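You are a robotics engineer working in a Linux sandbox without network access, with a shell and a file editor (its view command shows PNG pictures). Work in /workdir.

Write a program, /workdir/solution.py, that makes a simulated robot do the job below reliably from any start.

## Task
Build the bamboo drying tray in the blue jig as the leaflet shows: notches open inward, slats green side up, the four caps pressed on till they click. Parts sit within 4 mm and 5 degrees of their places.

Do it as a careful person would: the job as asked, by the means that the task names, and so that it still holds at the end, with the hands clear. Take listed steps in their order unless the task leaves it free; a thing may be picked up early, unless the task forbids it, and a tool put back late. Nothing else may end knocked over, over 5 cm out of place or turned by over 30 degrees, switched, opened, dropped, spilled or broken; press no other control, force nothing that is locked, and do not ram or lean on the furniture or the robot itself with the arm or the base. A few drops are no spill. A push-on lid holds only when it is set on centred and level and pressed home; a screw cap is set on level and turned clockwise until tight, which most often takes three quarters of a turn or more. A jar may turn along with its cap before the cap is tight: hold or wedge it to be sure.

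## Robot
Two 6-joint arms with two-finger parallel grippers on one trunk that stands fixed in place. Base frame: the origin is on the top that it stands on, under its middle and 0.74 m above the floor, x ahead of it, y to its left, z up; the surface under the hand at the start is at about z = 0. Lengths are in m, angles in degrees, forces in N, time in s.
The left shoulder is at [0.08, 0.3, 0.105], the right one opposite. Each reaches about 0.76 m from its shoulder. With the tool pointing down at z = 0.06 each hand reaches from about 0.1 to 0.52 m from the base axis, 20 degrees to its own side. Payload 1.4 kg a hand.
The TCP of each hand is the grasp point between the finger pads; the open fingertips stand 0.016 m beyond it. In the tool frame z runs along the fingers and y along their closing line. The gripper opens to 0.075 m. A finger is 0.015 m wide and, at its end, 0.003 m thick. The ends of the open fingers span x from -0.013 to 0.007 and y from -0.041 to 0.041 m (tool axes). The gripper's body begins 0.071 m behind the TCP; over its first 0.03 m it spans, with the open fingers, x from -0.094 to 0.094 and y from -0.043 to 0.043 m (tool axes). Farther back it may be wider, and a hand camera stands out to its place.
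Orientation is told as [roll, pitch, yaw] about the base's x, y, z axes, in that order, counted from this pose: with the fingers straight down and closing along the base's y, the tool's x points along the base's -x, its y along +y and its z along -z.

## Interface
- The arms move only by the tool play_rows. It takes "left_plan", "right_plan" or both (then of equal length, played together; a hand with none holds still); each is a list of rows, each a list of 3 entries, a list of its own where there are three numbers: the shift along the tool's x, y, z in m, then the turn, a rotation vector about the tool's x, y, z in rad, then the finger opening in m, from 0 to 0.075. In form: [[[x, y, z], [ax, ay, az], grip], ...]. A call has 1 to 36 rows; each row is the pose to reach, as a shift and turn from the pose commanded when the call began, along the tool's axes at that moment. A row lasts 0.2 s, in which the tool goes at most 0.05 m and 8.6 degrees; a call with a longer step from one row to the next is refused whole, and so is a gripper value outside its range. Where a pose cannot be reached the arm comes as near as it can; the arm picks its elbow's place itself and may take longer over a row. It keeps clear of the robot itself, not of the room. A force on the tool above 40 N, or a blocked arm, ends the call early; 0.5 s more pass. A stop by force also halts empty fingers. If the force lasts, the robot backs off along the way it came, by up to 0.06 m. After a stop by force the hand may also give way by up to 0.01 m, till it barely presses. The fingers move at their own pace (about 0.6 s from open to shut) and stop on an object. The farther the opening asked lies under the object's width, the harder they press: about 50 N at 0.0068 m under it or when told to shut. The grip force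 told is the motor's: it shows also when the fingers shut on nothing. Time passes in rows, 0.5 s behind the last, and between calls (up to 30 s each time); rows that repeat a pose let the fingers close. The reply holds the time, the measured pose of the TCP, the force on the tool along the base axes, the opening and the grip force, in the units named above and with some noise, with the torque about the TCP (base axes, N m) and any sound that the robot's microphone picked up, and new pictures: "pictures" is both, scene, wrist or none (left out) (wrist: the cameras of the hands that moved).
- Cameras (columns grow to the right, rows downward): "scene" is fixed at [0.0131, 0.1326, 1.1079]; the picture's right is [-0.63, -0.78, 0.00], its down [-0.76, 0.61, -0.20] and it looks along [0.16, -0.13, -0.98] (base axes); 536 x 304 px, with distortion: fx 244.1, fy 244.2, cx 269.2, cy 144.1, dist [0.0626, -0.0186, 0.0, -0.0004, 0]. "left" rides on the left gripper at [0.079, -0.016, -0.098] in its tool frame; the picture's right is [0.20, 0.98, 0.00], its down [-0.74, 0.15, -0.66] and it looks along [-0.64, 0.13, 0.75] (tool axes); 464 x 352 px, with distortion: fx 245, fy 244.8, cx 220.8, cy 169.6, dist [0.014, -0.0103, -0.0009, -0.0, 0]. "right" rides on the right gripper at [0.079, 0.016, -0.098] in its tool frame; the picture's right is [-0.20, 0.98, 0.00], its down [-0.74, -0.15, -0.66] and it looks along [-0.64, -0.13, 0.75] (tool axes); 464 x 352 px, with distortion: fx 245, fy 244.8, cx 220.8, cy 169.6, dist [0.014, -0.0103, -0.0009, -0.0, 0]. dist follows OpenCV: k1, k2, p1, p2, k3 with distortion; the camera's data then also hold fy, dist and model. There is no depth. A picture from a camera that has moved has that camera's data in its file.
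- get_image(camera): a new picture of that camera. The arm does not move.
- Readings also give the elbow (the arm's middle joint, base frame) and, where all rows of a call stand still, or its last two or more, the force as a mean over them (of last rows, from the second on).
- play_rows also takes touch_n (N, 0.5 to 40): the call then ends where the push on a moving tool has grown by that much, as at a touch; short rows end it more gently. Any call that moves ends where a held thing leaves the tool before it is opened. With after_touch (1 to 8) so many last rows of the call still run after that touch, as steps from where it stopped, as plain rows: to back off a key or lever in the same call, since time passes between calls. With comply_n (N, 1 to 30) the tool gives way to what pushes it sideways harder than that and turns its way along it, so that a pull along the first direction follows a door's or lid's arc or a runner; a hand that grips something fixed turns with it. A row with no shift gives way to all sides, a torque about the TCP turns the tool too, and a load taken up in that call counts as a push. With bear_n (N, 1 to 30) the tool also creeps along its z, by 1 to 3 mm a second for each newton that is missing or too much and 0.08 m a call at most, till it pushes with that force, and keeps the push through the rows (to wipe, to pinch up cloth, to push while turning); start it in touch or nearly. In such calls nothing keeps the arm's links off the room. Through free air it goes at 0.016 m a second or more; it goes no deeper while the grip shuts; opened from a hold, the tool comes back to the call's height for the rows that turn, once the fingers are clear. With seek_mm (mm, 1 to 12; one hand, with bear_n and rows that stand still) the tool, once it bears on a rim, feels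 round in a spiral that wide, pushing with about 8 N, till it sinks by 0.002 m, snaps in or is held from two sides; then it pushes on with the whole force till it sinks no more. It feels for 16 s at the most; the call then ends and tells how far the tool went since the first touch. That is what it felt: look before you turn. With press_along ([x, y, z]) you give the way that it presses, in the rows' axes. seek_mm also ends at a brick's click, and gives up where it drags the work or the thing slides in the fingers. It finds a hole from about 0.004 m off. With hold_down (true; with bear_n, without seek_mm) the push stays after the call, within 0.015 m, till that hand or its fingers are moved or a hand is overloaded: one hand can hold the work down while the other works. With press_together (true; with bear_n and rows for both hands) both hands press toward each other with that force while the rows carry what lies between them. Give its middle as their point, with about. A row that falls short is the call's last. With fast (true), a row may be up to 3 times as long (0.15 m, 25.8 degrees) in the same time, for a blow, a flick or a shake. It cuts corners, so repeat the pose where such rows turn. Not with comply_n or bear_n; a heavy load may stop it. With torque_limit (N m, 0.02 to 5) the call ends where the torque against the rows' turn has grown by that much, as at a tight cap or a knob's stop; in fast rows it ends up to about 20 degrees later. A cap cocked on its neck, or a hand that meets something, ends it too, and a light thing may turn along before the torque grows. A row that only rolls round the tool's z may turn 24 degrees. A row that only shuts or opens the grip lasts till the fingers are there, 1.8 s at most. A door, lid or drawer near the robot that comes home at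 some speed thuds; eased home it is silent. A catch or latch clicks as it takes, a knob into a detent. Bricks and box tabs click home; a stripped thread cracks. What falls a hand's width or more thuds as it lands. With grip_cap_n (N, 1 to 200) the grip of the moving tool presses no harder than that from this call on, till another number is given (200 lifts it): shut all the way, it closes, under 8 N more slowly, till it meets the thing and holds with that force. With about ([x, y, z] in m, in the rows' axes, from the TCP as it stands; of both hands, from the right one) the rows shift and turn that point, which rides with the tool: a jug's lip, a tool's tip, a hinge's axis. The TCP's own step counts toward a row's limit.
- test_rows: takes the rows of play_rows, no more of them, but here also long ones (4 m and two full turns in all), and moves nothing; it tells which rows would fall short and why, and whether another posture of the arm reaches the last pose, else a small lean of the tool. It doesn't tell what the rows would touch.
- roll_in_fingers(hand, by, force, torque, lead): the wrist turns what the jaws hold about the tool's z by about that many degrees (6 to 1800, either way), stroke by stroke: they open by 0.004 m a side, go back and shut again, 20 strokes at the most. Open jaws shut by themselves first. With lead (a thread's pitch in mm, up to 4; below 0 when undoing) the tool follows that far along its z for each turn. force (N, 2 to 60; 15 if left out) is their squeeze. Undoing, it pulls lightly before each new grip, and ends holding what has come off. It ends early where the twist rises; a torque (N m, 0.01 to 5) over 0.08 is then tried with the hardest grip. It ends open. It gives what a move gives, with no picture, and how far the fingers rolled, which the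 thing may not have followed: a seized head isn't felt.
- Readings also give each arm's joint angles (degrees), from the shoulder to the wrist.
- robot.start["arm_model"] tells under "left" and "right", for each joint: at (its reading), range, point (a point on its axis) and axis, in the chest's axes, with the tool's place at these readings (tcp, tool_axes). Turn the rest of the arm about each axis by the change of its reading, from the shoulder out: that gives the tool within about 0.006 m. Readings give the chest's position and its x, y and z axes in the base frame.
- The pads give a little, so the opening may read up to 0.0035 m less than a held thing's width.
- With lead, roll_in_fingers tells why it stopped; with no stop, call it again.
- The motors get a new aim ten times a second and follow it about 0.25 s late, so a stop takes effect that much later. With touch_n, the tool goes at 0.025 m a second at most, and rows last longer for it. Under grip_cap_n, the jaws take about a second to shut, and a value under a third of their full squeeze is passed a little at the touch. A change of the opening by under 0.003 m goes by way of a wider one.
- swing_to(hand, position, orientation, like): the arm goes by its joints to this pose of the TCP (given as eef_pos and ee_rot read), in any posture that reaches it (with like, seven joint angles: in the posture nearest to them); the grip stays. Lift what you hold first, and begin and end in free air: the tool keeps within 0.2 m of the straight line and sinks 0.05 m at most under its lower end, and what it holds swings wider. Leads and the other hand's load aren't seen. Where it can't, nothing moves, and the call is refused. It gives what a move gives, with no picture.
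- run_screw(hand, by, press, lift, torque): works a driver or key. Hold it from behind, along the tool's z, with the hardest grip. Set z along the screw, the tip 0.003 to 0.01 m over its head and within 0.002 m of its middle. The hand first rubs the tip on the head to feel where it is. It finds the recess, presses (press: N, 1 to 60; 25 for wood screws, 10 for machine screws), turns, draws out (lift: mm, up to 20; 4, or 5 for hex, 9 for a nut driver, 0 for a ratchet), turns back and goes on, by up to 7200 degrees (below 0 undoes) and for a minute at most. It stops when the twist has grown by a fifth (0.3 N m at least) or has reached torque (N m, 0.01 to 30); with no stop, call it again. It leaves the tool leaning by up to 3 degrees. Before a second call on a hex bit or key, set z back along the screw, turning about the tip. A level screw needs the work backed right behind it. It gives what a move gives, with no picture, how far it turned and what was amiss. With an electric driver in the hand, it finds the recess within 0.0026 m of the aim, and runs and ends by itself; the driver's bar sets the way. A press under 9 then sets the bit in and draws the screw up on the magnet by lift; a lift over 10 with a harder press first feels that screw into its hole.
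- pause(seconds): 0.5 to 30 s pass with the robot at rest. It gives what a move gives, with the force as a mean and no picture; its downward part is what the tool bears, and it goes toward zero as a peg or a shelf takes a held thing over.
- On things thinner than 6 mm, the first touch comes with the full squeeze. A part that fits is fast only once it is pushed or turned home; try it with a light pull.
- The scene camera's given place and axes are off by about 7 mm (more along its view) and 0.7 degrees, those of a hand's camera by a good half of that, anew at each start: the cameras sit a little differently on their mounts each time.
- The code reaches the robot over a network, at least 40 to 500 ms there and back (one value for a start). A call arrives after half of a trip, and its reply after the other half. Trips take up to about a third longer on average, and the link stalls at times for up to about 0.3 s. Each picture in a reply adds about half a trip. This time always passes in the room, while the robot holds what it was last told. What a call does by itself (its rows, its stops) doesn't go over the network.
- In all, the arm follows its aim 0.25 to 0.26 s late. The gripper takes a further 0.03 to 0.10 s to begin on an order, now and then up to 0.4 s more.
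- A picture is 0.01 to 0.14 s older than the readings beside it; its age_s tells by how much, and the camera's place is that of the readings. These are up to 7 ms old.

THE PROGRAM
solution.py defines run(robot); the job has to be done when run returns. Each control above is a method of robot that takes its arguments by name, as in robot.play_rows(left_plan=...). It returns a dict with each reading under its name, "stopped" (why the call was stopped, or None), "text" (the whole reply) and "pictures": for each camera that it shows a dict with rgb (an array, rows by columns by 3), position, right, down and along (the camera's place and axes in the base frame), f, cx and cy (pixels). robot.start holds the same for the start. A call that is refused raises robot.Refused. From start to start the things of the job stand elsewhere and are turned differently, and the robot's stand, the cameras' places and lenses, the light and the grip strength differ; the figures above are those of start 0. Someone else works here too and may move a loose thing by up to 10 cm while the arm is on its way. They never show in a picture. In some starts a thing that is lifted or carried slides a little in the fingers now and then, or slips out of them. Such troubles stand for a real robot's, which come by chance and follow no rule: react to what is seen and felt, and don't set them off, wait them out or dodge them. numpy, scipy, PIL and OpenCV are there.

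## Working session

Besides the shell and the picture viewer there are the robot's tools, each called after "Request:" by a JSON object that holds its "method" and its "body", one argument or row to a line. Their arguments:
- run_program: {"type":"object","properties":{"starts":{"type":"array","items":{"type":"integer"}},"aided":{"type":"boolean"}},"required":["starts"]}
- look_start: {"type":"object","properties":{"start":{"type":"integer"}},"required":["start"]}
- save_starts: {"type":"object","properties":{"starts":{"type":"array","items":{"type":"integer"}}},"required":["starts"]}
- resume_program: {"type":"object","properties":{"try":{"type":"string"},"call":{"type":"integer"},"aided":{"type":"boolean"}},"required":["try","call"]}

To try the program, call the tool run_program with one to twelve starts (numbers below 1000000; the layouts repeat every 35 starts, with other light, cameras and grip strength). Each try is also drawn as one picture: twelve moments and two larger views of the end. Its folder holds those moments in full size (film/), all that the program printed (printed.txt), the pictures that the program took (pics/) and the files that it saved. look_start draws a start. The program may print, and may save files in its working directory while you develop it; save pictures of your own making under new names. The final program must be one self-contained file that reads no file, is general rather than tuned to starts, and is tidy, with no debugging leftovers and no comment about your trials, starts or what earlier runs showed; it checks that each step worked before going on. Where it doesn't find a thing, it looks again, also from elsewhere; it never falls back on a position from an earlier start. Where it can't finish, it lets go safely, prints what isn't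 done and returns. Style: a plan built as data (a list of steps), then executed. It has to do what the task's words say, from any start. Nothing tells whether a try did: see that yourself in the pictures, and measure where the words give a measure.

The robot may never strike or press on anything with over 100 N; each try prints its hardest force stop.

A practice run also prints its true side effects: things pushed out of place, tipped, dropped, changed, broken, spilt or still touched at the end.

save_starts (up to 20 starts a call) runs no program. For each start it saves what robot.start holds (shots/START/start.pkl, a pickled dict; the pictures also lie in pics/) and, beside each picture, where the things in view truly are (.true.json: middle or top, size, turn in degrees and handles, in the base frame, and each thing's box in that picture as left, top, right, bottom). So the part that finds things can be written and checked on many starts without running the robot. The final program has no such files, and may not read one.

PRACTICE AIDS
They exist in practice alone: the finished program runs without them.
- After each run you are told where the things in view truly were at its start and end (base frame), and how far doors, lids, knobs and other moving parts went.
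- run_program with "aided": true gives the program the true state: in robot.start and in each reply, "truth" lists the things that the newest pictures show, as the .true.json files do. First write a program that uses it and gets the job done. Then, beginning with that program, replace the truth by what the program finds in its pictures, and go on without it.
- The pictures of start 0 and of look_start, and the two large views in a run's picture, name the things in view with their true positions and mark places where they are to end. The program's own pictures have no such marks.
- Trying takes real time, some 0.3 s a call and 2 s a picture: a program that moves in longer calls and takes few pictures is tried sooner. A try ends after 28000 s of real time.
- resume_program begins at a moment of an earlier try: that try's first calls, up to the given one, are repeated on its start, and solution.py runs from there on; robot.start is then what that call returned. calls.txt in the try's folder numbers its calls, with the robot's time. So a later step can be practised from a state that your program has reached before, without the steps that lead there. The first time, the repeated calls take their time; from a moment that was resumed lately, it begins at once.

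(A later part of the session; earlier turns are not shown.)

Request:
{"method": "run_program", "body": {
  "starts": [111,115,127,160,131,133,136,140]
}}

```text
start 111: the program ran to its end; ended at 1984 s after 451 calls; force stops 0; side effects: none; picture: runs/025_start111/film.png
truly, at the start (base frame, m): pinned foot batten middle [0.492, -0.003, 0.028], turned 1.0 degrees; notched rail middle [0.365, -0.21, 0.009], turned -1.0 degrees; brown cover strip middle [0.334, -0.303, 0.005], turned -3.0 degrees; pinned foot batten middle [0.543, 0.017, 0.028], turned -4.0 degrees; notched rail middle [0.376, -0.253, 0.009], turned 0.0 degrees; brown cover strip middle [0.379, -0.357, 0.005], turned -1.0 degrees; green bamboo slat middle [0.231, 0.281, 0.005], turned 1.0 degrees; green bamboo slat middle [0.308, 0.286, 0.005], turned 9.0 degrees; green bamboo slat middle [0.115, 0.117, 0.005], turned 153.0 degrees; green bamboo slat middle [0.367, 0.278, 0.005], turned -173.0 degrees; green bamboo slat middle [0.408, 0.263, 0.005], turned 1.0 degrees; green bamboo slat middle [0.47, 0.22, 0.005], turned 155.0 degrees; green bamboo slat middle [0.711, 0.289, 0.005], turned 122.0 degrees; green bamboo slat middle [0.542, 0.257, 0.005], turned -2.0 degrees; green bamboo slat middle [0.601, 0.301, 0.005], turned -1.0 degrees; bamboo pin cap middle [0.502, -0.156, 0.01], turned 34.0 degrees
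truly, at the end (base frame, m): pinned foot batten middle [0.333, 0.128, 0.04], turned 90.0 degrees; notched rail middle [0.405, -0.004, 0.035], turned 90.0 degrees; brown cover strip middle [0.261, -0.005, 0.051], turned 90.0 degrees; pinned foot batten middle [0.333, -0.137, 0.04], turned -90.0 degrees; notched rail middle [0.261, -0.005, 0.035], turned -90.0 degrees; brown cover strip middle [0.405, -0.004, 0.051], turned 90.0 degrees; green bamboo slat middle [0.334, 0.022, 0.041], turned -89.0 degrees; green bamboo slat middle [0.334, -0.031, 0.041], turned 91.0 degrees; green bamboo slat middle [0.333, 0.049, 0.041], turned -89.0 degrees; green bamboo slat middle [0.334, -0.112, 0.041], turned -89.0 degrees; green bamboo slat middle [0.334, -0.085, 0.041], turned 91.0 degrees; green bamboo slat middle [0.334, -0.059, 0.041], turned 91.0 degrees; green bamboo slat middle [0.334, 0.076, 0.041], turned 91.0 degrees; green bamboo slat middle [0.334, -0.005, 0.041], turned 91.0 degrees; green bamboo slat middle [0.333, 0.104, 0.041], turned -89.0 degrees; bamboo pin cap middle [0.261, -0.137, 0.065], turned 32.0 degrees
While trying to fit the strip at x = +0.072, y = +0.000 of the jig: the strip does not sit in the fingers as it was taken
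While trying to fit the strip at x = +0.072, y = +0.000 of the jig: the strip is not seen in its place
While trying to fit the cap at x = +0.072, y = -0.132 of the jig: the cap does not sit in the fingers as it was taken
END calls 451 sim 1983.8 real 3412 cpu 115

start 115: the program ran to its end; ended at 2065 s after 470 calls; force stops 0; side effects: none; picture: runs/025_start115/film.png
truly, at the start (base frame, m): pinned foot batten middle [0.485, -0.193, 0.028], turned -4.0 degrees; notched rail middle [0.342, -0.413, 0.009], turned 1.0 degrees; brown cover strip middle [0.331, -0.541, 0.005], turned 1.0 degrees; pinned foot batten middle [0.546, -0.254, 0.028], turned -4.0 degrees; notched rail middle [0.376, -0.453, 0.009], turned 0.0 degrees; brown cover strip middle [0.313, -0.588, 0.005], turned -178.0 degrees; green bamboo slat middle [0.079, -0.116, 0.005], turned 76.0 degrees; green bamboo slat middle [0.248, 0.068, 0.005], turned -24.0 degrees; green bamboo slat middle [0.13, 0.018, 0.005], turned 10.0 degrees; green bamboo slat middle [0.476, 0.016, 0.005], turned -1.0 degrees; green bamboo slat middle [0.327, 0.104, 0.005], turned 0.0 degrees; green bamboo slat middle [0.356, -0.042, 0.005], turned 89.0 degrees; green bamboo slat middle [0.606, -0.157, 0.005], turned 13.0 degrees; green bamboo slat middle [0.605, 0.127, 0.005], turned -180.0 degrees; green bamboo slat middle [0.55, 0.078, 0.005], turned 4.0 degrees; bamboo pin cap middle [0.652, -0.482, 0.01], turned 87.0 degrees
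truly, at the end (base frame, m): pinned foot batten middle [0.332, -0.073, 0.04], turned -90.0 degrees; notched rail middle [0.26, -0.206, 0.035], turned -90.0 degrees; brown cover strip middle [0.261, -0.206, 0.051], turned 90.0 degrees; pinned foot batten middle [0.332, -0.337, 0.04], turned -90.0 degrees; notched rail middle [0.405, -0.206, 0.035], turned 90.0 degrees; brown cover strip middle [0.404, -0.205, 0.051], turned -90.0 degrees; green bamboo slat middle [0.333, -0.233, 0.041], turned -90.0 degrees; green bamboo slat middle [0.333, -0.313, 0.041], turned -90.0 degrees; green bamboo slat middle [0.333, -0.206, 0.041], turned -90.0 degrees; green bamboo slat middle [0.333, -0.26, 0.041], turned -90.0 degrees; green bamboo slat middle [0.332, -0.286, 0.041], turned -90.0 degrees; green bamboo slat middle [0.333, -0.098, 0.041], turned 90.0 degrees; green bamboo slat middle [0.334, -0.152, 0.041], turned -90.0 degrees; green bamboo slat middle [0.334, -0.125, 0.041], turned -90.0 degrees; green bamboo slat middle [0.334, -0.179, 0.041], turned 90.0 degrees; bamboo pin cap middle [0.26, -0.337, 0.065], turned -13.0 degrees
While trying to fit the slat at x = +0.000, y = +0.054 of the jig: the slat did not come between the fingers
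While trying to fit the slat at x = +0.000, y = +0.081 of the jig: the slat did not come between the fingers
While trying to fit the slat at x = +0.000, y = +0.081 of the jig: the slat does not sit in the fingers as it was taken
END calls 470 sim 2064.6 real 3391 cpu 123

start 127: the program ran to its end; ended at 2311 s after 507 calls; force stops 0; side effects: none; picture: runs/025_start127/film.png
truly, at the start (base frame, m): pinned foot batten middle [0.486, 0.046, 0.028], turned -8.0 degrees; notched rail middle [0.407, -0.195, 0.009], turned -177.0 degrees; brown cover strip middle [0.275, -0.311, 0.005], turned -2.0 degrees; pinned foot batten middle [0.55, -0.038, 0.028], turned -5.0 degrees; notched rail middle [0.376, -0.253, 0.009], turned 0.0 degrees; brown cover strip middle [0.376, -0.357, 0.005], turned 0.0 degrees; green bamboo slat middle [0.205, 0.204, 0.005], turned -31.0 degrees; green bamboo slat middle [0.426, 0.307, 0.005], turned -23.0 degrees; green bamboo slat middle [0.325, 0.293, 0.005], turned -1.0 degrees; green bamboo slat middle [0.365, 0.266, 0.005], turned 1.0 degrees; green bamboo slat middle [0.441, 0.053, 0.005], turned -180.0 degrees; green bamboo slat middle [0.707, 0.299, 0.005], turned -148.0 degrees; green bamboo slat middle [0.494, 0.299, 0.005], turned -5.0 degrees; green bamboo slat middle [0.612, 0.315, 0.005], turned 20.0 degrees; green bamboo slat middle [0.598, 0.146, 0.005], turned -177.0 degrees; bamboo pin cap middle [0.603, -0.359, 0.01], turned 102.0 degrees
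truly, at the end (base frame, m): pinned foot batten middle [0.333, 0.128, 0.04], turned -90.0 degrees; notched rail middle [0.261, -0.005, 0.035], turned -90.0 degrees; brown cover strip middle [0.261, -0.005, 0.051], turned 90.0 degrees; pinned foot batten middle [0.332, -0.137, 0.04], turned -90.0 degrees; notched rail middle [0.405, -0.005, 0.035], turned 90.0 degrees; brown cover strip middle [0.405, -0.004, 0.051], turned 90.0 degrees; green bamboo slat middle [0.333, -0.032, 0.041], turned -90.0 degrees; green bamboo slat middle [0.333, -0.059, 0.041], turned -90.0 degrees; green bamboo slat middle [0.334, -0.086, 0.041], turned -90.0 degrees; green bamboo slat middle [0.334, -0.113, 0.041], turned 90.0 degrees; green bamboo slat middle [0.334, 0.103, 0.041], turned -90.0 degrees; green bamboo slat middle [0.334, 0.076, 0.041], turned -90.0 degrees; green bamboo slat middle [0.334, -0.005, 0.041], turned -90.0 degrees; green bamboo slat middle [0.334, 0.022, 0.041], turned 90.0 degrees; green bamboo slat middle [0.334, 0.049, 0.041], turned -90.0 degrees; bamboo pin cap middle [0.261, 0.128, 0.065], turned 163.0 degrees
While trying to fit the batten at x = +0.000, y = -0.132 of the jig: the batten does not sit in the fingers as it was taken
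While trying to fit the slat at x = +0.000, y = -0.054 of the jig: the slat does not sit in the fingers as it was taken
While trying to fit the slat at x = +0.000, y = +0.027 of the jig: the slat did not come between the fingers
While trying to fit the slat at x = +0.000, y = +0.054 of the jig: the slat did not come between the fingers
While trying to fit the slat at x = +0.000, y = +0.081 of the jig: the slat did not come between the fingers
While trying to fit the slat at x = +0.000, y = +0.081 of the jig: something is in the way of the slat
END calls 507 sim 2311.1 real 3835 cpu 138

start 160: the program ran to its end; ended at 1779 s after 406 calls; force stops 0; side effects: none; picture: runs/025_start160/film.png
truly, at the start (base frame, m): pinned foot batten middle [0.485, -0.173, 0.028], turned 2.0 degrees; notched rail middle [0.376, -0.401, 0.009], turned 0.0 degrees; brown cover strip middle [0.578, -0.552, 0.005], turned -79.0 degrees; pinned foot batten middle [0.547, -0.124, 0.028], turned -1.0 degrees; notched rail middle [0.348, -0.446, 0.009], turned -2.0 degrees; brown cover strip middle [0.296, -0.511, 0.005], turned 7.0 degrees; green bamboo slat middle [0.141, 0.091, 0.005], turned -131.0 degrees; green bamboo slat middle [0.151, -0.078, 0.005], turned 139.0 degrees; green bamboo slat middle [0.263, 0.067, 0.005], turned 26.0 degrees; green bamboo slat middle [0.368, 0.069, 0.005], turned -11.0 degrees; green bamboo slat middle [0.329, -0.038, 0.005], turned 87.0 degrees; green bamboo slat middle [0.432, 0.066, 0.005], turned -5.0 degrees; green bamboo slat middle [0.596, -0.01, 0.005], turned -8.0 degrees; green bamboo slat middle [0.529, 0.068, 0.005], turned -2.0 degrees; green bamboo slat middle [0.65, 0.092, 0.005], turned -91.0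 degrees; bamboo pin cap middle [0.479, -0.008, 0.01], turned 43.0 degrees
truly, at the end (base frame, m): pinned foot batten middle [0.333, -0.073, 0.04], turned -90.0 degrees; notched rail middle [0.261, -0.205, 0.035], turned -90.0 degrees; brown cover strip middle [0.261, -0.206, 0.051], turned 90.0 degrees; pinned foot batten middle [0.332, -0.338, 0.04], turned -90.0 degrees; notched rail middle [0.405, -0.206, 0.035], turned 90.0 degrees; brown cover strip middle [0.404, -0.206, 0.051], turned 90.0 degrees; green bamboo slat middle [0.334, -0.233, 0.041], turned 90.0 degrees; green bamboo slat middle [0.334, -0.206, 0.041], turned 90.0 degrees; green bamboo slat middle [0.334, -0.314, 0.041], turned -90.0 degrees; green bamboo slat middle [0.334, -0.286, 0.041], turned -90.0 degrees; green bamboo slat middle [0.334, -0.125, 0.041], turned 89.0 degrees; green bamboo slat middle [0.333, -0.26, 0.041], turned -90.0 degrees; green bamboo slat middle [0.334, -0.098, 0.041], turned -90.0 degrees; green bamboo slat middle [0.334, -0.178, 0.041], turned -90.0 degrees; green bamboo slat middle [0.334, -0.152, 0.041], turned -90.0 degrees; bamboo pin cap middle [0.261, -0.074, 0.065], turned -18.0 degrees
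END calls 406 sim 1779.0 real 3011 cpu 84

start 131: the program ran to its end; ended at 1817 s after 435 calls; force stops 0; side effects: none; picture: runs/025_start131/film.png
truly, at the start (base frame, m): pinned foot batten middle [0.443, -0.039, 0.028], turned 8.0 degrees; notched rail middle [0.346, -0.257, 0.009], turned -1.0 degrees; brown cover strip middle [0.326, -0.355, 0.005], turned 0.0 degrees; pinned foot batten middle [0.532, 0.017, 0.028], turned 17.0 degrees; notched rail middle [0.305, -0.309, 0.009], turned -2.0 degrees; brown cover strip middle [0.353, -0.399, 0.005], turned -179.0 degrees; green bamboo slat middle [0.197, 0.198, 0.005], turned 0.0 degrees; green bamboo slat middle [0.233, 0.248, 0.005], turned 0.0 degrees; green bamboo slat middle [0.28, 0.197, 0.005], turned 1.0 degrees; green bamboo slat middle [0.338, 0.197, 0.005], turned 1.0 degrees; green bamboo slat middle [0.436, 0.214, 0.005], turned 179.0 degrees; green bamboo slat middle [0.382, 0.229, 0.005], turned -1.0 degrees; green bamboo slat middle [0.05, 0.136, 0.005], turned 45.0 degrees; green bamboo slat middle [0.473, 0.229, 0.005], turned -2.0 degrees; green bamboo slat middle [0.561, 0.31, 0.005], turned -166.0 degrees; bamboo pin cap middle [0.417, -0.204, 0.01], turned 23.0 degrees
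truly, at the end (base frame, m): pinned foot batten middle [0.283, 0.077, 0.04], turned 90.0 degrees; notched rail middle [0.355, -0.055, 0.035], turned 90.0 degrees; brown cover strip middle [0.211, -0.055, 0.051], turned 90.0 degrees; pinned foot batten middle [0.283, -0.188, 0.04], turned 90.0 degrees; notched rail middle [0.211, -0.055, 0.035], turned -90.0 degrees; brown cover strip middle [0.355, -0.056, 0.051], turned -90.0 degrees; green bamboo slat middle [0.284, -0.002, 0.041], turned 90.0 degrees; green bamboo slat middle [0.284, -0.029, 0.041], turned 90.0 degrees; green bamboo slat middle [0.283, -0.055, 0.041], turned 90.0 degrees; green bamboo slat middle [0.284, -0.136, 0.041], turned -90.0 degrees; green bamboo slat middle [0.284, -0.082, 0.041], turned -90.0 degrees; green bamboo slat middle [0.284, -0.164, 0.041], turned -90.0 degrees; green bamboo slat middle [0.284, 0.053, 0.041], turned 90.0 degrees; green bamboo slat middle [0.284, -0.11, 0.041], turned 90.0 degrees; green bamboo slat middle [0.284, 0.025, 0.041], turned -90.0 degrees; bamboo pin cap middle [0.355, -0.187, 0.065], turned 2.0 degrees
While trying to fit the strip at x = -0.072, y = +0.000 of the jig: the strip does not sit in the fingers as it was taken
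END calls 435 sim 1817.0 real 3183 cpu 83

start 133: the program ran to its end; ended at 3033 s after 579 calls; force stops 0; side effects: none; picture: runs/025_start133/film.png
truly, at the start (base frame, m): pinned foot batten middle [0.483, -0.015, 0.028], turned 9.0 degrees; notched rail middle [0.41, -0.195, 0.009], turned -2.0 degrees; brown cover strip middle [0.36, -0.308, 0.005], turned 1.0 degrees; pinned foot batten middle [0.537, 0.025, 0.028], turned 0.0 degrees; notched rail middle [0.366, -0.253, 0.009], turned 3.0 degrees; brown cover strip middle [0.348, -0.35, 0.005], turned -1.0 degrees; green bamboo slat middle [0.133, 0.066, 0.005], turned 8.0 degrees; green bamboo slat middle [0.27, 0.251, 0.005], turned -15.0 degrees; green bamboo slat middle [0.322, 0.248, 0.005], turned 0.0 degrees; green bamboo slat middle [0.131, 0.282, 0.005], turned -180.0 degrees; green bamboo slat middle [0.662, 0.296, 0.005], turned -170.0 degrees; green bamboo slat middle [0.441, 0.275, 0.005], turned -2.0 degrees; green bamboo slat middle [0.472, 0.263, 0.005], turned 0.0 degrees; green bamboo slat middle [0.526, 0.293, 0.005], turned 173.0 degrees; green bamboo slat middle [0.359, 0.292, 0.005], turned -180.0 degrees; bamboo pin cap middle [0.6, 0.042, 0.01], turned -114.0 degrees
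truly, at the end (base frame, m): pinned foot batten middle [0.333, 0.128, 0.04], turned 90.0 degrees; notched rail middle [0.405, -0.004, 0.035], turned 90.0 degrees; brown cover strip middle [0.36, -0.308, 0.005], turned 1.0 degrees; pinned foot batten middle [0.333, -0.136, 0.04], turned 90.0 degrees; notched rail middle [0.261, -0.005, 0.035], turned -90.0 degrees; brown cover strip middle [0.348, -0.35, 0.005], turned -1.0 degrees; green bamboo slat middle [0.334, 0.05, 0.041], turned -89.0 degrees; green bamboo slat middle [0.333, -0.058, 0.041], turned -89.0 degrees; green bamboo slat middle [0.334, 0.022, 0.041], turned 90.0 degrees; green bamboo slat middle [0.131, 0.282, 0.005], turned -180.0 degrees; green bamboo slat middle [0.334, 0.077, 0.041], turned -89.0 degrees; green bamboo slat middle [0.333, -0.113, 0.041], turned 91.0 degrees; green bamboo slat middle [0.334, -0.085, 0.041], turned -89.0 degrees; green bamboo slat middle [0.334, -0.031, 0.041], turned 91.0 degrees; green bamboo slat middle [0.334, -0.004, 0.041], turned 91.0 degrees; bamboo pin cap middle [0.6, 0.042, 0.01], turned -114.0 degrees
 taken where it is seen
While trying to fit the slat at x = +0.000, y = +0.108 of the jig: the slat cannot be taken where it is seen
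While trying to fit the slat at x = +0.000, y = +0.108 of the jig: the slat cannot be taken where it is seen
While trying to fit the slat at x = +0.000, y = +0.108 of the jig: the slat cannot be taken where it is seen
While trying to fit the slat at x = +0.000, y = +0.108 of the jig: the slat cannot be taken where it is seen
While trying to fit the slat at x = +0.000, y = +0.108 of the jig: the slat cannot be taken where it is seen
While trying to fit the slat at x = +0.000, y = +0.108 of the jig: the slat cannot be taken where it is seen
While trying to fit the slat at x = +0.000, y = +0.108 of the jig: the slat cannot be taken where it is seen
While trying to fit the slat at x = +0.000, y = +0.108 of the jig: the slat cannot be taken where it is seen
While trying to fit the slat at x = +0.000, y = +0.108 of the jig: the slat cannot be taken where it is seen
While trying to fit the slat at x = +0.000, y = +0.108 of the jig: the slat cannot be taken where it is seen
While trying to fit the slat at x = +0.000, y = +0.108 of the jig: the slat cannot be taken where it is seen
While trying to fit the slat at x = +0.000, y = +0.108 of the jig: the slat cannot be taken where it is seen
While trying to fit the slat at x = +0.000, y = +0.108 of the jig: the slat cannot be taken where it is seen
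While trying to fit the slat at x = +0.000, y = +0.108 of the jig: the slat cannot be taken where it is seen
While trying to fit the slat at x = +0.000, y = +0.108 of the jig: the slat cannot be taken where it is seen
While trying to fit the slat at x = +0.000, y = +0.108 of the jig: the slat cannot be taken where it is seen
While trying to fit the slat at x = +0.000, y = +0.108 of the jig: the slat cannot be taken where it is seen
While trying to fit the slat at x = +0.000, y = +0.108 of the jig: the slat cannot be taken where it is seen
Not done: fit the slat at x = +0.000, y = +0.108 of the jig
Not done: check the slats
Not done: fit the strip at x = +0.072, y = +0.000 of the jig
Not done: fit the strip at x = -0.072, y = +0.000 of the jig
Not done: check the strips
Not done: fit the cap at x = +0.072, y = -0.132 of the jig
Not done: fit the cap at x = -0.072, y = -0.132 of the jig
Not done: fit the cap at x = +0.072, y = +0.132 of the jig
Not done: fit the cap at x = -0.072, y = +0.132 of the jig
END calls 579 sim 3032.6 real 4247 cpu 328

start 136: the program ran to its end; ended at 1738 s after 398 calls; force stops 0; side effects: none; picture: runs/025_start136/film.png
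truly, at the start (base frame, m): pinned foot batten middle [0.48, -0.241, 0.028], turned -13.0 degrees; notched rail middle [0.28, -0.398, 0.009], turned 3.0 degrees; brown cover strip middle [0.391, -0.515, 0.005], turned -1.0 degrees; pinned foot batten middle [0.541, -0.199, 0.028], turned 2.0 degrees; notched rail middle [0.362, -0.458, 0.009], turned 3.0 degrees; brown cover strip middle [0.387, -0.559, 0.005], turned -1.0 degrees; green bamboo slat middle [0.226, 0.097, 0.005], turned 9.0 degrees; green bamboo slat middle [0.268, 0.098, 0.005], turned 0.0 degrees; green bamboo slat middle [0.324, 0.054, 0.005], turned -2.0 degrees; green bamboo slat middle [0.366, 0.162, 0.005], turned 92.0 degrees; green bamboo slat middle [0.366, 0.059, 0.005], turned 3.0 degrees; green bamboo slat middle [0.44, 0.001, 0.005], turned 31.0 degrees; green bamboo slat middle [0.514, 0.105, 0.005], turned -5.0 degrees; green bamboo slat middle [0.572, 0.062, 0.005], turned -173.0 degrees; bamboo pin cap middle [0.701, -0.495, 0.01], turned -21.0 degrees; bamboo pin cap middle [0.573, -0.389, 0.01], turned -74.0 degrees
truly, at the end (base frame, m): pinned foot batten middle [0.332, -0.073, 0.04], turned -90.0 degrees; notched rail middle [0.26, -0.206, 0.035], turned -90.0 degrees; brown cover strip middle [0.404, -0.206, 0.051], turned 90.0 degrees; pinned foot batten middle [0.332, -0.337, 0.04], turned -90.0 degrees; notched rail middle [0.405, -0.205, 0.035], turned 90.0 degrees; brown cover strip middle [0.261, -0.206, 0.051], turned 90.0 degrees; green bamboo slat middle [0.333, -0.205, 0.041], turned -89.0 degrees; green bamboo slat middle [0.333, -0.286, 0.041], turned -89.0 degrees; green bamboo slat middle [0.333, -0.259, 0.041], turned -89.0 degrees; green bamboo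 slat middle [0.333, -0.125, 0.041], turned 91.0 degrees; green bamboo slat middle [0.333, -0.313, 0.041], turned -90.0 degrees; green bamboo slat middle [0.334, -0.151, 0.041], turned 91.0 degrees; green bamboo slat middle [0.334, -0.178, 0.041], turned -90.0 degrees; green bamboo slat middle [0.332, -0.232, 0.041], turned -89.0 degrees; green bamboo slat middle [0.334, -0.098, 0.041], turned -89.0 degrees; bamboo pin cap middle [0.26, -0.073, 0.065], turned -162.0 degrees
While trying to fit the strip at x = +0.072, y = +0.000 of the jig: the strip is not seen in its place
END calls 398 sim 1737.7 real 2939 cpu 121

start 140: the program ran to its end; ended at 1778 s after 415 calls; force stops 0; side effects: none; picture: runs/025_start140/film.png
truly, at the start (base frame, m): pinned foot batten middle [0.38, -0.184, 0.028], turned 1.0 degrees; notched rail middle [0.281, -0.314, 0.009], turned 1.0 degrees; brown cover strip middle [0.182, -0.397, 0.005], turned -1.0 degrees; pinned foot batten middle [0.447, -0.053, 0.028], turned -178.0 degrees; notched rail middle [0.284, -0.356, 0.009], turned 0.0 degrees; brown cover strip middle [0.351, -0.47, 0.005], turned -10.0 degrees; green bamboo slat middle [0.153, 0.144, 0.005], turned 1.0 degrees; green bamboo slat middle [0.207, 0.181, 0.005], turned -6.0 degrees; green bamboo slat middle [0.003, 0.171, 0.005], turned 9.0 degrees; green bamboo slat middle [0.262, 0.181, 0.005], turned -1.0 degrees; green bamboo slat middle [0.313, 0.174, 0.005], turned 4.0 degrees; green bamboo slat middle [0.351, 0.15, 0.005], turned 3.0 degrees; green bamboo slat middle [0.39, 0.19, 0.005], turned -3.0 degrees; green bamboo slat middle [0.426, 0.16, 0.005], turned -1.0 degrees; green bamboo slat middle [0.572, 0.191, 0.005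], turned 46.0 degrees; bamboo pin cap middle [0.434, -0.2, 0.01], turned 79.0 degrees
truly, at the end (base frame, m): pinned foot batten middle [0.23, -0.237, 0.04], turned -90.0 degrees; notched rail middle [0.16, -0.106, 0.035], turned -90.0 degrees; brown cover strip middle [0.16, -0.106, 0.051], turned 90.0 degrees; pinned foot batten middle [0.232, 0.027, 0.04], turned -90.0 degrees; notched rail middle [0.304, -0.104, 0.035], turned 90.0 degrees; brown cover strip middle [0.304, -0.105, 0.051], turned 89.0 degrees; green bamboo slat middle [0.233, -0.024, 0.041], turned -90.0 degrees; green bamboo slat middle [0.231, -0.186, 0.041], turned -90.0 degrees; green bamboo slat middle [0.233, 0.003, 0.041], turned -90.0 degrees; green bamboo slat middle [0.233, -0.159, 0.041], turned -90.0 degrees; green bamboo slat middle [0.233, -0.078, 0.041], turned 91.0 degrees; green bamboo slat middle [0.232, -0.132, 0.041], turned -90.0 degrees; green bamboo slat middle [0.232, -0.213, 0.041], turned -90.0 degrees; green bamboo slat middle [0.233, -0.105, 0.041], turned 91.0 degrees; green bamboo slat middle [0.233, -0.051, 0.041], turned 90.0 degrees; bamboo pin cap middle [0.158, -0.237, 0.065], turned 119.0 degrees
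While trying to fit the slat at x = +0.000, y = -0.108 of the jig: the slat lies otherwise than it did
While trying to fit the slat at x = +0.000, y = +0.108 of the jig: the slat does not sit in the fingers as it was taken
While trying to fit the strip at x = -0.072, y = +0.000 of the jig: the strip does not sit in the fingers as it was taken
END calls 415 sim 1778.0 real 3112 cpu 96
```

```bash
cd /workdir; grep -E "\| (fit the slat|PRINT)" runs/025_start133/log.txt | cut -c1-190 | head -24; ls runs/025_start133 | head -40; grep -c STOP runs/025_start*/log.txt; grep -E "push" runs/025_start*/log.txt | cut -c1-210
```

```text
 128    615   967| fit the slat at x = +0.000, y = -0.108 of the jig: fit left cost 0.1 form 0 tilt 20 at 0.026 opening 0.026 from [0.11  0.281 0.   ]
 144    683  1070| fit the slat at x = +0.000, y = -0.081 of the jig: fit left cost 0.0 form 0 tilt 20 at -0.026 opening 0.026 from [0.141 0.268 0.   ]
 158    737  1157| fit the slat at x = +0.000, y = -0.054 of the jig: fit left cost 0.0 form 0 tilt 20 at -0.026 opening 0.026 from [-0.06   0.256  0.   ]
 173    796  1247| fit the slat at x = +0.000, y = -0.027 of the jig: fit left cost 0.0 form 0 tilt 20 at -0.026 opening 0.026 from [0.194 0.299 0.   ]
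 187    851  1332| fit the slat at x = +0.000, y = +0.000 of the jig: fit left cost 0.0 form 0 tilt 20 at -0.026 opening 0.026 from [0.028 0.298 0.   ]
 203    911  1430| fit the slat at x = +0.000, y = +0.027 of the jig: fit left cost 0.0 form 0 tilt 20 at 0.026 opening 0.026 from [-0.009  0.254  0.   ]
 218    970  1528| fit the slat at x = +0.000, y = +0.054 of the jig: fit right cost 0.7 form 0 tilt 28 at -0.044 opening 0.026 from [-0.198  0.071  0.   ]
 234   1036  1631| fit the slat at x = +0.000, y = +0.081 of the jig: lay left cost 8.4 form 0 tilt 42 at 0.062 opening 0.055 from [ 0.33   0.301 -0.   ]
 241   1067  1671| PRINT While trying to fit the slat at x = +0.000, y = +0.081 of the jig: the slat does not sit in the fingers as it was taken
 247   1089  1707| fit the slat at x = +0.000, y = +0.081 of the jig: fit left cost 0.0 form 0 tilt 20 at 0.026 opening 0.026 from [0.27  0.347 0.   ]
 262   1145  1798| fit the slat at x = +0.000, y = +0.108 of the jig: fit left cost 1000.0 form 0 tilt 10 at -0.042 opening 0.000 from [-0.2    0.288  0.   ]
 262   1145  1798| PRINT While trying to fit the slat at x = +0.000, y = +0.108 of the jig: the slat cannot be taken where it is seen
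 271   1192  1862| fit the slat at x = +0.000, y = +0.108 of the jig: fit left cost 1000.0 form 0 tilt 10 at -0.042 opening 0.000 from [-0.2    0.287  0.   ]
 271   1192  1862| PRINT While trying to fit the slat at x = +0.000, y = +0.108 of the jig: the slat cannot be taken where it is seen
 280   1243  1933| fit the slat at x = +0.000, y = +0.108 of the jig: fit left cost 1000.0 form 0 tilt 10 at -0.042 opening 0.000 from [-0.2    0.287  0.   ]
 280   1243  1933| PRINT While trying to fit the slat at x = +0.000, y = +0.108 of the jig: the slat cannot be taken where it is seen
 288   1290  1997| fit the slat at x = +0.000, y = +0.108 of the jig: fit left cost 1000.0 form 0 tilt 10 at -0.042 opening 0.000 from [-0.2    0.288  0.   ]
 288   1290  1997| PRINT While trying to fit the slat at x = +0.000, y = +0.108 of the jig: the slat cannot be taken where it is seen
 297   1344  2068| fit the slat at x = +0.000, y = +0.108 of the jig: fit left cost 1000.0 form 0 tilt 10 at -0.042 opening 0.000 from [-0.2    0.287  0.   ]
 297   1344  2068| PRINT While trying to fit the slat at x = +0.000, y = +0.108 of the jig: the slat cannot be taken where it is seen
 307   1404  2146| fit the slat at x = +0.000, y = +0.108 of the jig: fit left cost 1000.0 form 0 tilt 10 at -0.042 opening 0.000 from [-0.2    0.288  0.   ]
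 307   1404  2146| PRINT While trying to fit the slat at x = +0.000, y = +0.108 of the jig: the slat cannot be taken where it is seen
 317   1462  2218| fit the slat at x = +0.000, y = +0.108 of the jig: fit left cost 1000.0 form 0 tilt 10 at -0.042 opening 0.000 from [-0.2    0.287  0.   ]
 317   1462  2218| PRINT While trying to fit the slat at x = +0.000, y = +0.108 of the jig: the slat cannot be taken where it is seen
calls.txt
ckpt_00_call0_t0.0.pkl
ckpt_01_call35_t189.2.pkl
ckpt_02_call53_t278.9.pkl
ckpt_03_call70_t350.1.pkl
ckpt_04_call74_t378.1.pkl
ckpt_05_call91_t451.4.pkl
ckpt_06_call124_t593.5.pkl
ckpt_07_call128_t615.1.pkl
ckpt_08_call144_t683.4.pkl
ckpt_09_call158_t737.3.pkl
ckpt_10_call173_t796.3.pkl
ckpt_11_call187_t851.4.pkl
ckpt_12_call203_t911.1.pkl
ckpt_13_call218_t969.6.pkl
ckpt_14_call234_t1035.5.pkl
ckpt_15_call262_t1144.9.pkl
core_used.py
film
film.png
log.pkl
log.txt
log0096.pkl
log0211.pkl
log0317.pkl
log0412.pkl
log0500.pkl
pics
printed.txt
solution.py
runs/025_start111/log.txt:8
runs/025_start115/log.txt:5
runs/025_start127/log.txt:6
runs/025_start131/log.txt:6
runs/025_start133/log.txt:0
runs/025_start136/log.txt:3
runs/025_start140/log.txt:4
runs/025_start160/log.txt:4
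runs/025_start115/log.txt: 291   1295  1990| fit the slat at x = +0.000, y = +0.108 of the jig: push right cost 3.2 form 0 tilt 10 at -0.088 opening 0.000 from [0.025 0.163 0.   ]
runs/025_start115/log.txt: 294   1314  2014|   push start [-0.1  0.   1.2  0.1 -0.2 -0. ]
runs/025_start115/log.txt: 296   1328  2032|   push end [-1.4  0.4  2.4  0.1 -0.1  0.1]
runs/025_start127/log.txt: 320   1474  2212| fit the slat at x = +0.000, y = +0.108 of the jig: push right cost 4.2 form 0 tilt 20 at -0.088 opening 0.000 from [0.11  0.058 0.001]
runs/025_start127/log.txt: 325   1500  2242|   push start [ 2.5  2.   6.2  0.6 -0.7  0.1]
runs/025_start127/log.txt: 327   1511  2257|   push end [ 2.3  1.6  6.6  0.9 -0.7  0. ]
```

```bash
cd /workdir; cat dev/at.py; cat dev/m7.py; cat src/a_geometry.py | sed -n 60,154p
```

```text
"""at(run,N): the job as it stood at the look after call N (replayed from the last checkpoint with the run's own core)"""
import sys,glob,pickle,importlib.util,os
os.environ['OPENBLAS_NUM_THREADS']='1'
import numpy as np
class End(BaseException): pass
class Refused(Exception): pass
def calls(run):
    l=open(f'/workdir/runs/{run}/log.txt').readline();n=int(l.split()[0]) if 'resumed' in l else 0
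    for fn in sorted(glob.glob(f'/workdir/runs/{run}/log*.pkl')):
        f=open(fn,'rb')
        while True:
            try: name,k,r=pickle.load(f)
            except EOFError: break
            if r is not None: yield n,name,k,r;n+=1
class R:
    Refused=Refused
    def __init__(s,run,n0,stop):
        s.it=calls(run);s.n=n0;s.stop=stop
        for n,_,_,r in s.it:
            if n==0 or not hasattr(s,'start'): s.start=r
            if n>=n0: break
    def __getattr__(s,name):
        if name.startswith('_') or name=='start': raise AttributeError(name)
        def f(**k):
            if s.n>=s.stop: raise End
            s.n,nm,k0,r=next(s.it)
            assert nm==name,(s.n,nm,name)
            return r
        return f
def core_of(run):
    sp=importlib.util.spec_from_file_location('core',f'/workdir/runs/{run}/core_used.py');C=importlib.util.module_from_spec(sp);sys.modules['core']=C;sp.loader.exec_module(C);return C
def at(run,N,C=None,method='look',verbose=False):
    C=C or core_of(run);C.log=(lambda *a,quiet=False:quiet or print(*a)) if verbose else lambda *a,**k:None
    cks=[(int(os.path.basename(f).split('_')[2][4:]),f) for f in glob.glob(f'/workdir/runs/{run}/ckpt_*')]
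    n0,fn=max([c for c in cks if c[0]<N or c[0]==0],default=(0,None));r=R(run,n0,N+(method!='look')*999)
    class U(pickle.Unpickler):
        def persistent_load(s,i): return r if i=='R' else C.FORMS[i[0]][i[1]]
    got=[];cls=C.Eyes if hasattr(C.Eyes,method) else C.Job;orig=getattr(cls,method)
    def look(self,*a,**k):
        if r.n>=N: got.append((a,k));raise End
        return orig(self,*a,**k)
    setattr(cls,method,look)
    try:
        job=U(open(fn,'rb')).load();job.run(C.make_plan()[int(os.path.basename(fn).split('_')[1]):])
    except End: pass
    setattr(cls,method,orig)
    return C,job,got[0] if got else None
"""least start cost per part on the true layouts, for a given core file"""
import sys,pickle,importlib.util,os
os.environ['OPENBLAS_NUM_THREADS']='1'
sp=importlib.util.spec_from_file_location('core',sys.argv[1]);C=importlib.util.module_from_spec(sp);sys.modules['core']=C;sp.loader.exec_module(C)
import numpy as np
res={}
for i in range(35):
    W,tb,bare,fo=pickle.load(open(f'/workdir/tmp/lay{i}.pkl','rb'));st=pickle.load(open(f'../shots/{i}/start.pkl','rb'));B=C.Belief(st,W)
    for k,T in tb:
        if B.missing(k): B.missing(k)[0].put(T,C.UPRIGHT[k].lying(0))
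    for n,p in enumerate(B.parts[1:]):
        b=(C.inverse(W)@p.pose)[:2,3]
        if np.hypot(b[0]-.06,abs(b[1])-.3)>0.40: res[i,n,p.kind,tuple(b.round(2).tolist())]=C.Planner(B,fo,bare.astype(np.uint8),p).starts[0].min()
pickle.dump(res,open(sys.argv[2],'wb'))
def raised(T, height):
    return pose((0, 0, height)) @ T


def about(point, vector):
    """A turn about this point."""
    return pose(point, turn(vector)) @ pose(-np.asarray(point))


def yaw_of(T):
    return np.arctan2(T[1, 0], T[0, 0])


def levelled(T, z):
    return flat(T[0, 3], T[1, 3], yaw_of(T), z)


def twists(origin, axes=np.eye(3)):
    """Columns: the twists, about the world's origin, of shifts along and turns about these axes."""
    return np.block([[axes, np.cross(origin, axes.T).T], [np.zeros((3, 3)), axes]])


def spread(*deviations):
    return np.diag(np.hstack(deviations) ** 2)


# ---------------------------------------------------------------- the arm's kinematics (base frame)

SHOULDER = {"left": np.array([0.06, 0.3, 0.105]), "right": np.array([0.06, -0.3, 0.105])}
OFFSET, UPPER_ARM, FOREARM, WRIST, BEND = 0.02, 0.2641, 0.2522, 0.0739, 13.75 * DEG
TCP_FROM_WRIST = np.array([0.0439, 0.0, 0.1663])
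TRUNK = np.array([[0, 0, 0], [0, 0, 0.08], [-0.15, 0, 0.7]])
# The block that each arm stands on: half its length, half its width, and its height.
PLINTH = np.array([0.036, 0.1, 0.06])
LIMITS = np.array([[-148, 148], [-88, 118], [2, 175], [-88, 88], [-88, 88], [-118, 118]]) * DEG


def forward(side, q):
    """The tool's pose at these joint angles, with a point on and the direction of each joint's axis."""
    out, across = np.array([np.cos(q[0]), np.sin(q[0]), 0]), np.array([-np.sin(q[0]), np.cos(q[0]), 0])
    upper, fore, link, x0 = (out * np.sin(a) + UP * np.cos(a) for a in
                             (q[1], q[1] + q[2] - BEND, q[1:4].sum(), q[1:4].sum() + np.pi / 2))
    points = np.cumsum([SHOULDER[side], OFFSET * out, UPPER_ARM * upper, FOREARM * fore, WRIST * link, 0 * UP], 0)
    z = link * np.cos(q[4]) + across * np.sin(q[4])
    y0 = across * np.cos(q[4]) - link * np.sin(q[4])
    axes = np.array([x0 * np.cos(q[5]) + y0 * np.sin(q[5]), y0 * np.cos(q[5]) - x0 * np.sin(q[5]), z]).T
    return pose(points[5] + axes @ TCP_FROM_WRIST, axes), points, np.array([UP, across, across, across, -x0, z])


def jacobian(side, q):
    """Columns: the shift of the TCP and the turn of the tool for a turn of each joint."""
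    T, points, axes = forward(side, q)
    return np.c_[np.cross(axes, T[:3, 3] - points), axes].T


def joints_for(side, T):
    """Joint angles for tool poses, and how far the elbow stays bent (below zero: out of reach)."""
    x, z = T[..., :3, 0], T[..., :3, 2]
    wrist = T[..., :3, 3] - T[..., :3, :3] @ TCP_FROM_WRIST - SHOULDER[side]
    swing = np.arctan2(wrist[..., 1], wrist[..., 0])
    c, s = np.cos(swing), np.sin(swing)
    pitch = np.arctan2(c * z[..., 0] + s * z[..., 1], z[..., 2]) % (2 * np.pi)
    r = np.hypot(wrist[..., 0], wrist[..., 1]) - OFFSET - WRIST * np.sin(pitch)
    h = wrist[..., 2] - WRIST * np.cos(pitch)
    k = (r * r + h * h - UPPER_ARM ** 2 - FOREARM ** 2) / (2 * UPPER_ARM * FOREARM)
    elbow = np.arccos(np.clip(k, -1, 1))
    lift = np.arctan2(r, h) - np.arctan2(FOREARM * np.sin(elbow), UPPER_ARM + FOREARM * np.cos(elbow))
    x0 = np.stack([c * np.cos(pitch), s * np.cos(pitch), -np.sin(pitch)], -1)
    lean = np.arcsin(np.clip(c * z[..., 1] - s * z[..., 0], -1, 1))
    roll = np.arctan2((np.cross(x0, x) * z).sum(-1), (x0 * x).sum(-1))
    q = np.stack([swing, lift, elbow + BEND, pitch - lift - elbow - BEND, lean, roll], -1)
    return q, np.where(k < 1, elbow, 1 - k)


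def body_gap(side, q, T):
    """The room to spare between arm and trunk, and from the hand to the upper arm, the parked arm and the plinths."""
    foot, out = SHOULDER[side], np.stack([np.cos(q[..., 0]), np.sin(q[..., 0]), 0 * q[..., 0]], -1)
    reach = OFFSET + UPPER_ARM * np.sin(q[..., 1]) + FOREARM * np.sin(q[..., 1] + q[..., 2] - BEND)
    reach = reach + WRIST * np.maximum(np.sin(q[..., 1:4].sum(-1)), 0)
    nearest = foot + np.minimum(np.maximum(-out @ foot, 0), reach)[..., None] * out
    gaps = [np.linalg.norm(nearest[..., :2], axis=-1) - 0.11]
    upper = out * np.sin(q[..., 1:2]) + UP * np.cos(q[..., 1:2])
    camera, palm = np.moveaxis(apply(T, [[0.079, 0, -0.098], [-0.02, 0, -0.09]]), -2, 0)
    for point, least, berth in ((camera, 0.082, 0.095), (palm, 0.105, 0.145)):
        gaps.append(np.hypot(np.maximum(point[..., 0] - 0.27, 0), point[..., 1] + foot[1]) - berth)
        point = np.maximum(point - foot - OFFSET * out, [-9, -9, 0])
        along = np.maximum((point * upper).sum(-1, keepdims=True), 0)
        gaps.append(np.linalg.norm(point - along * upper, axis=-1) - least)
    points = apply(T, [[0, 0, 0], [0.079, 0, -0.098], [-0.06, 0, -0.07]])
    points[..., 1] = np.abs(points[..., 1])
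    beyond = np.maximum(np.abs(points - SHOULDER["left"] * [1, 1, 0]) - PLINTH, 0)
    gaps.append((np.linalg.norm(beyond, axis=-1) - [0.045, 0.02, 0.045]).min(-1))
    return np.minimum.reduce(gaps)
```

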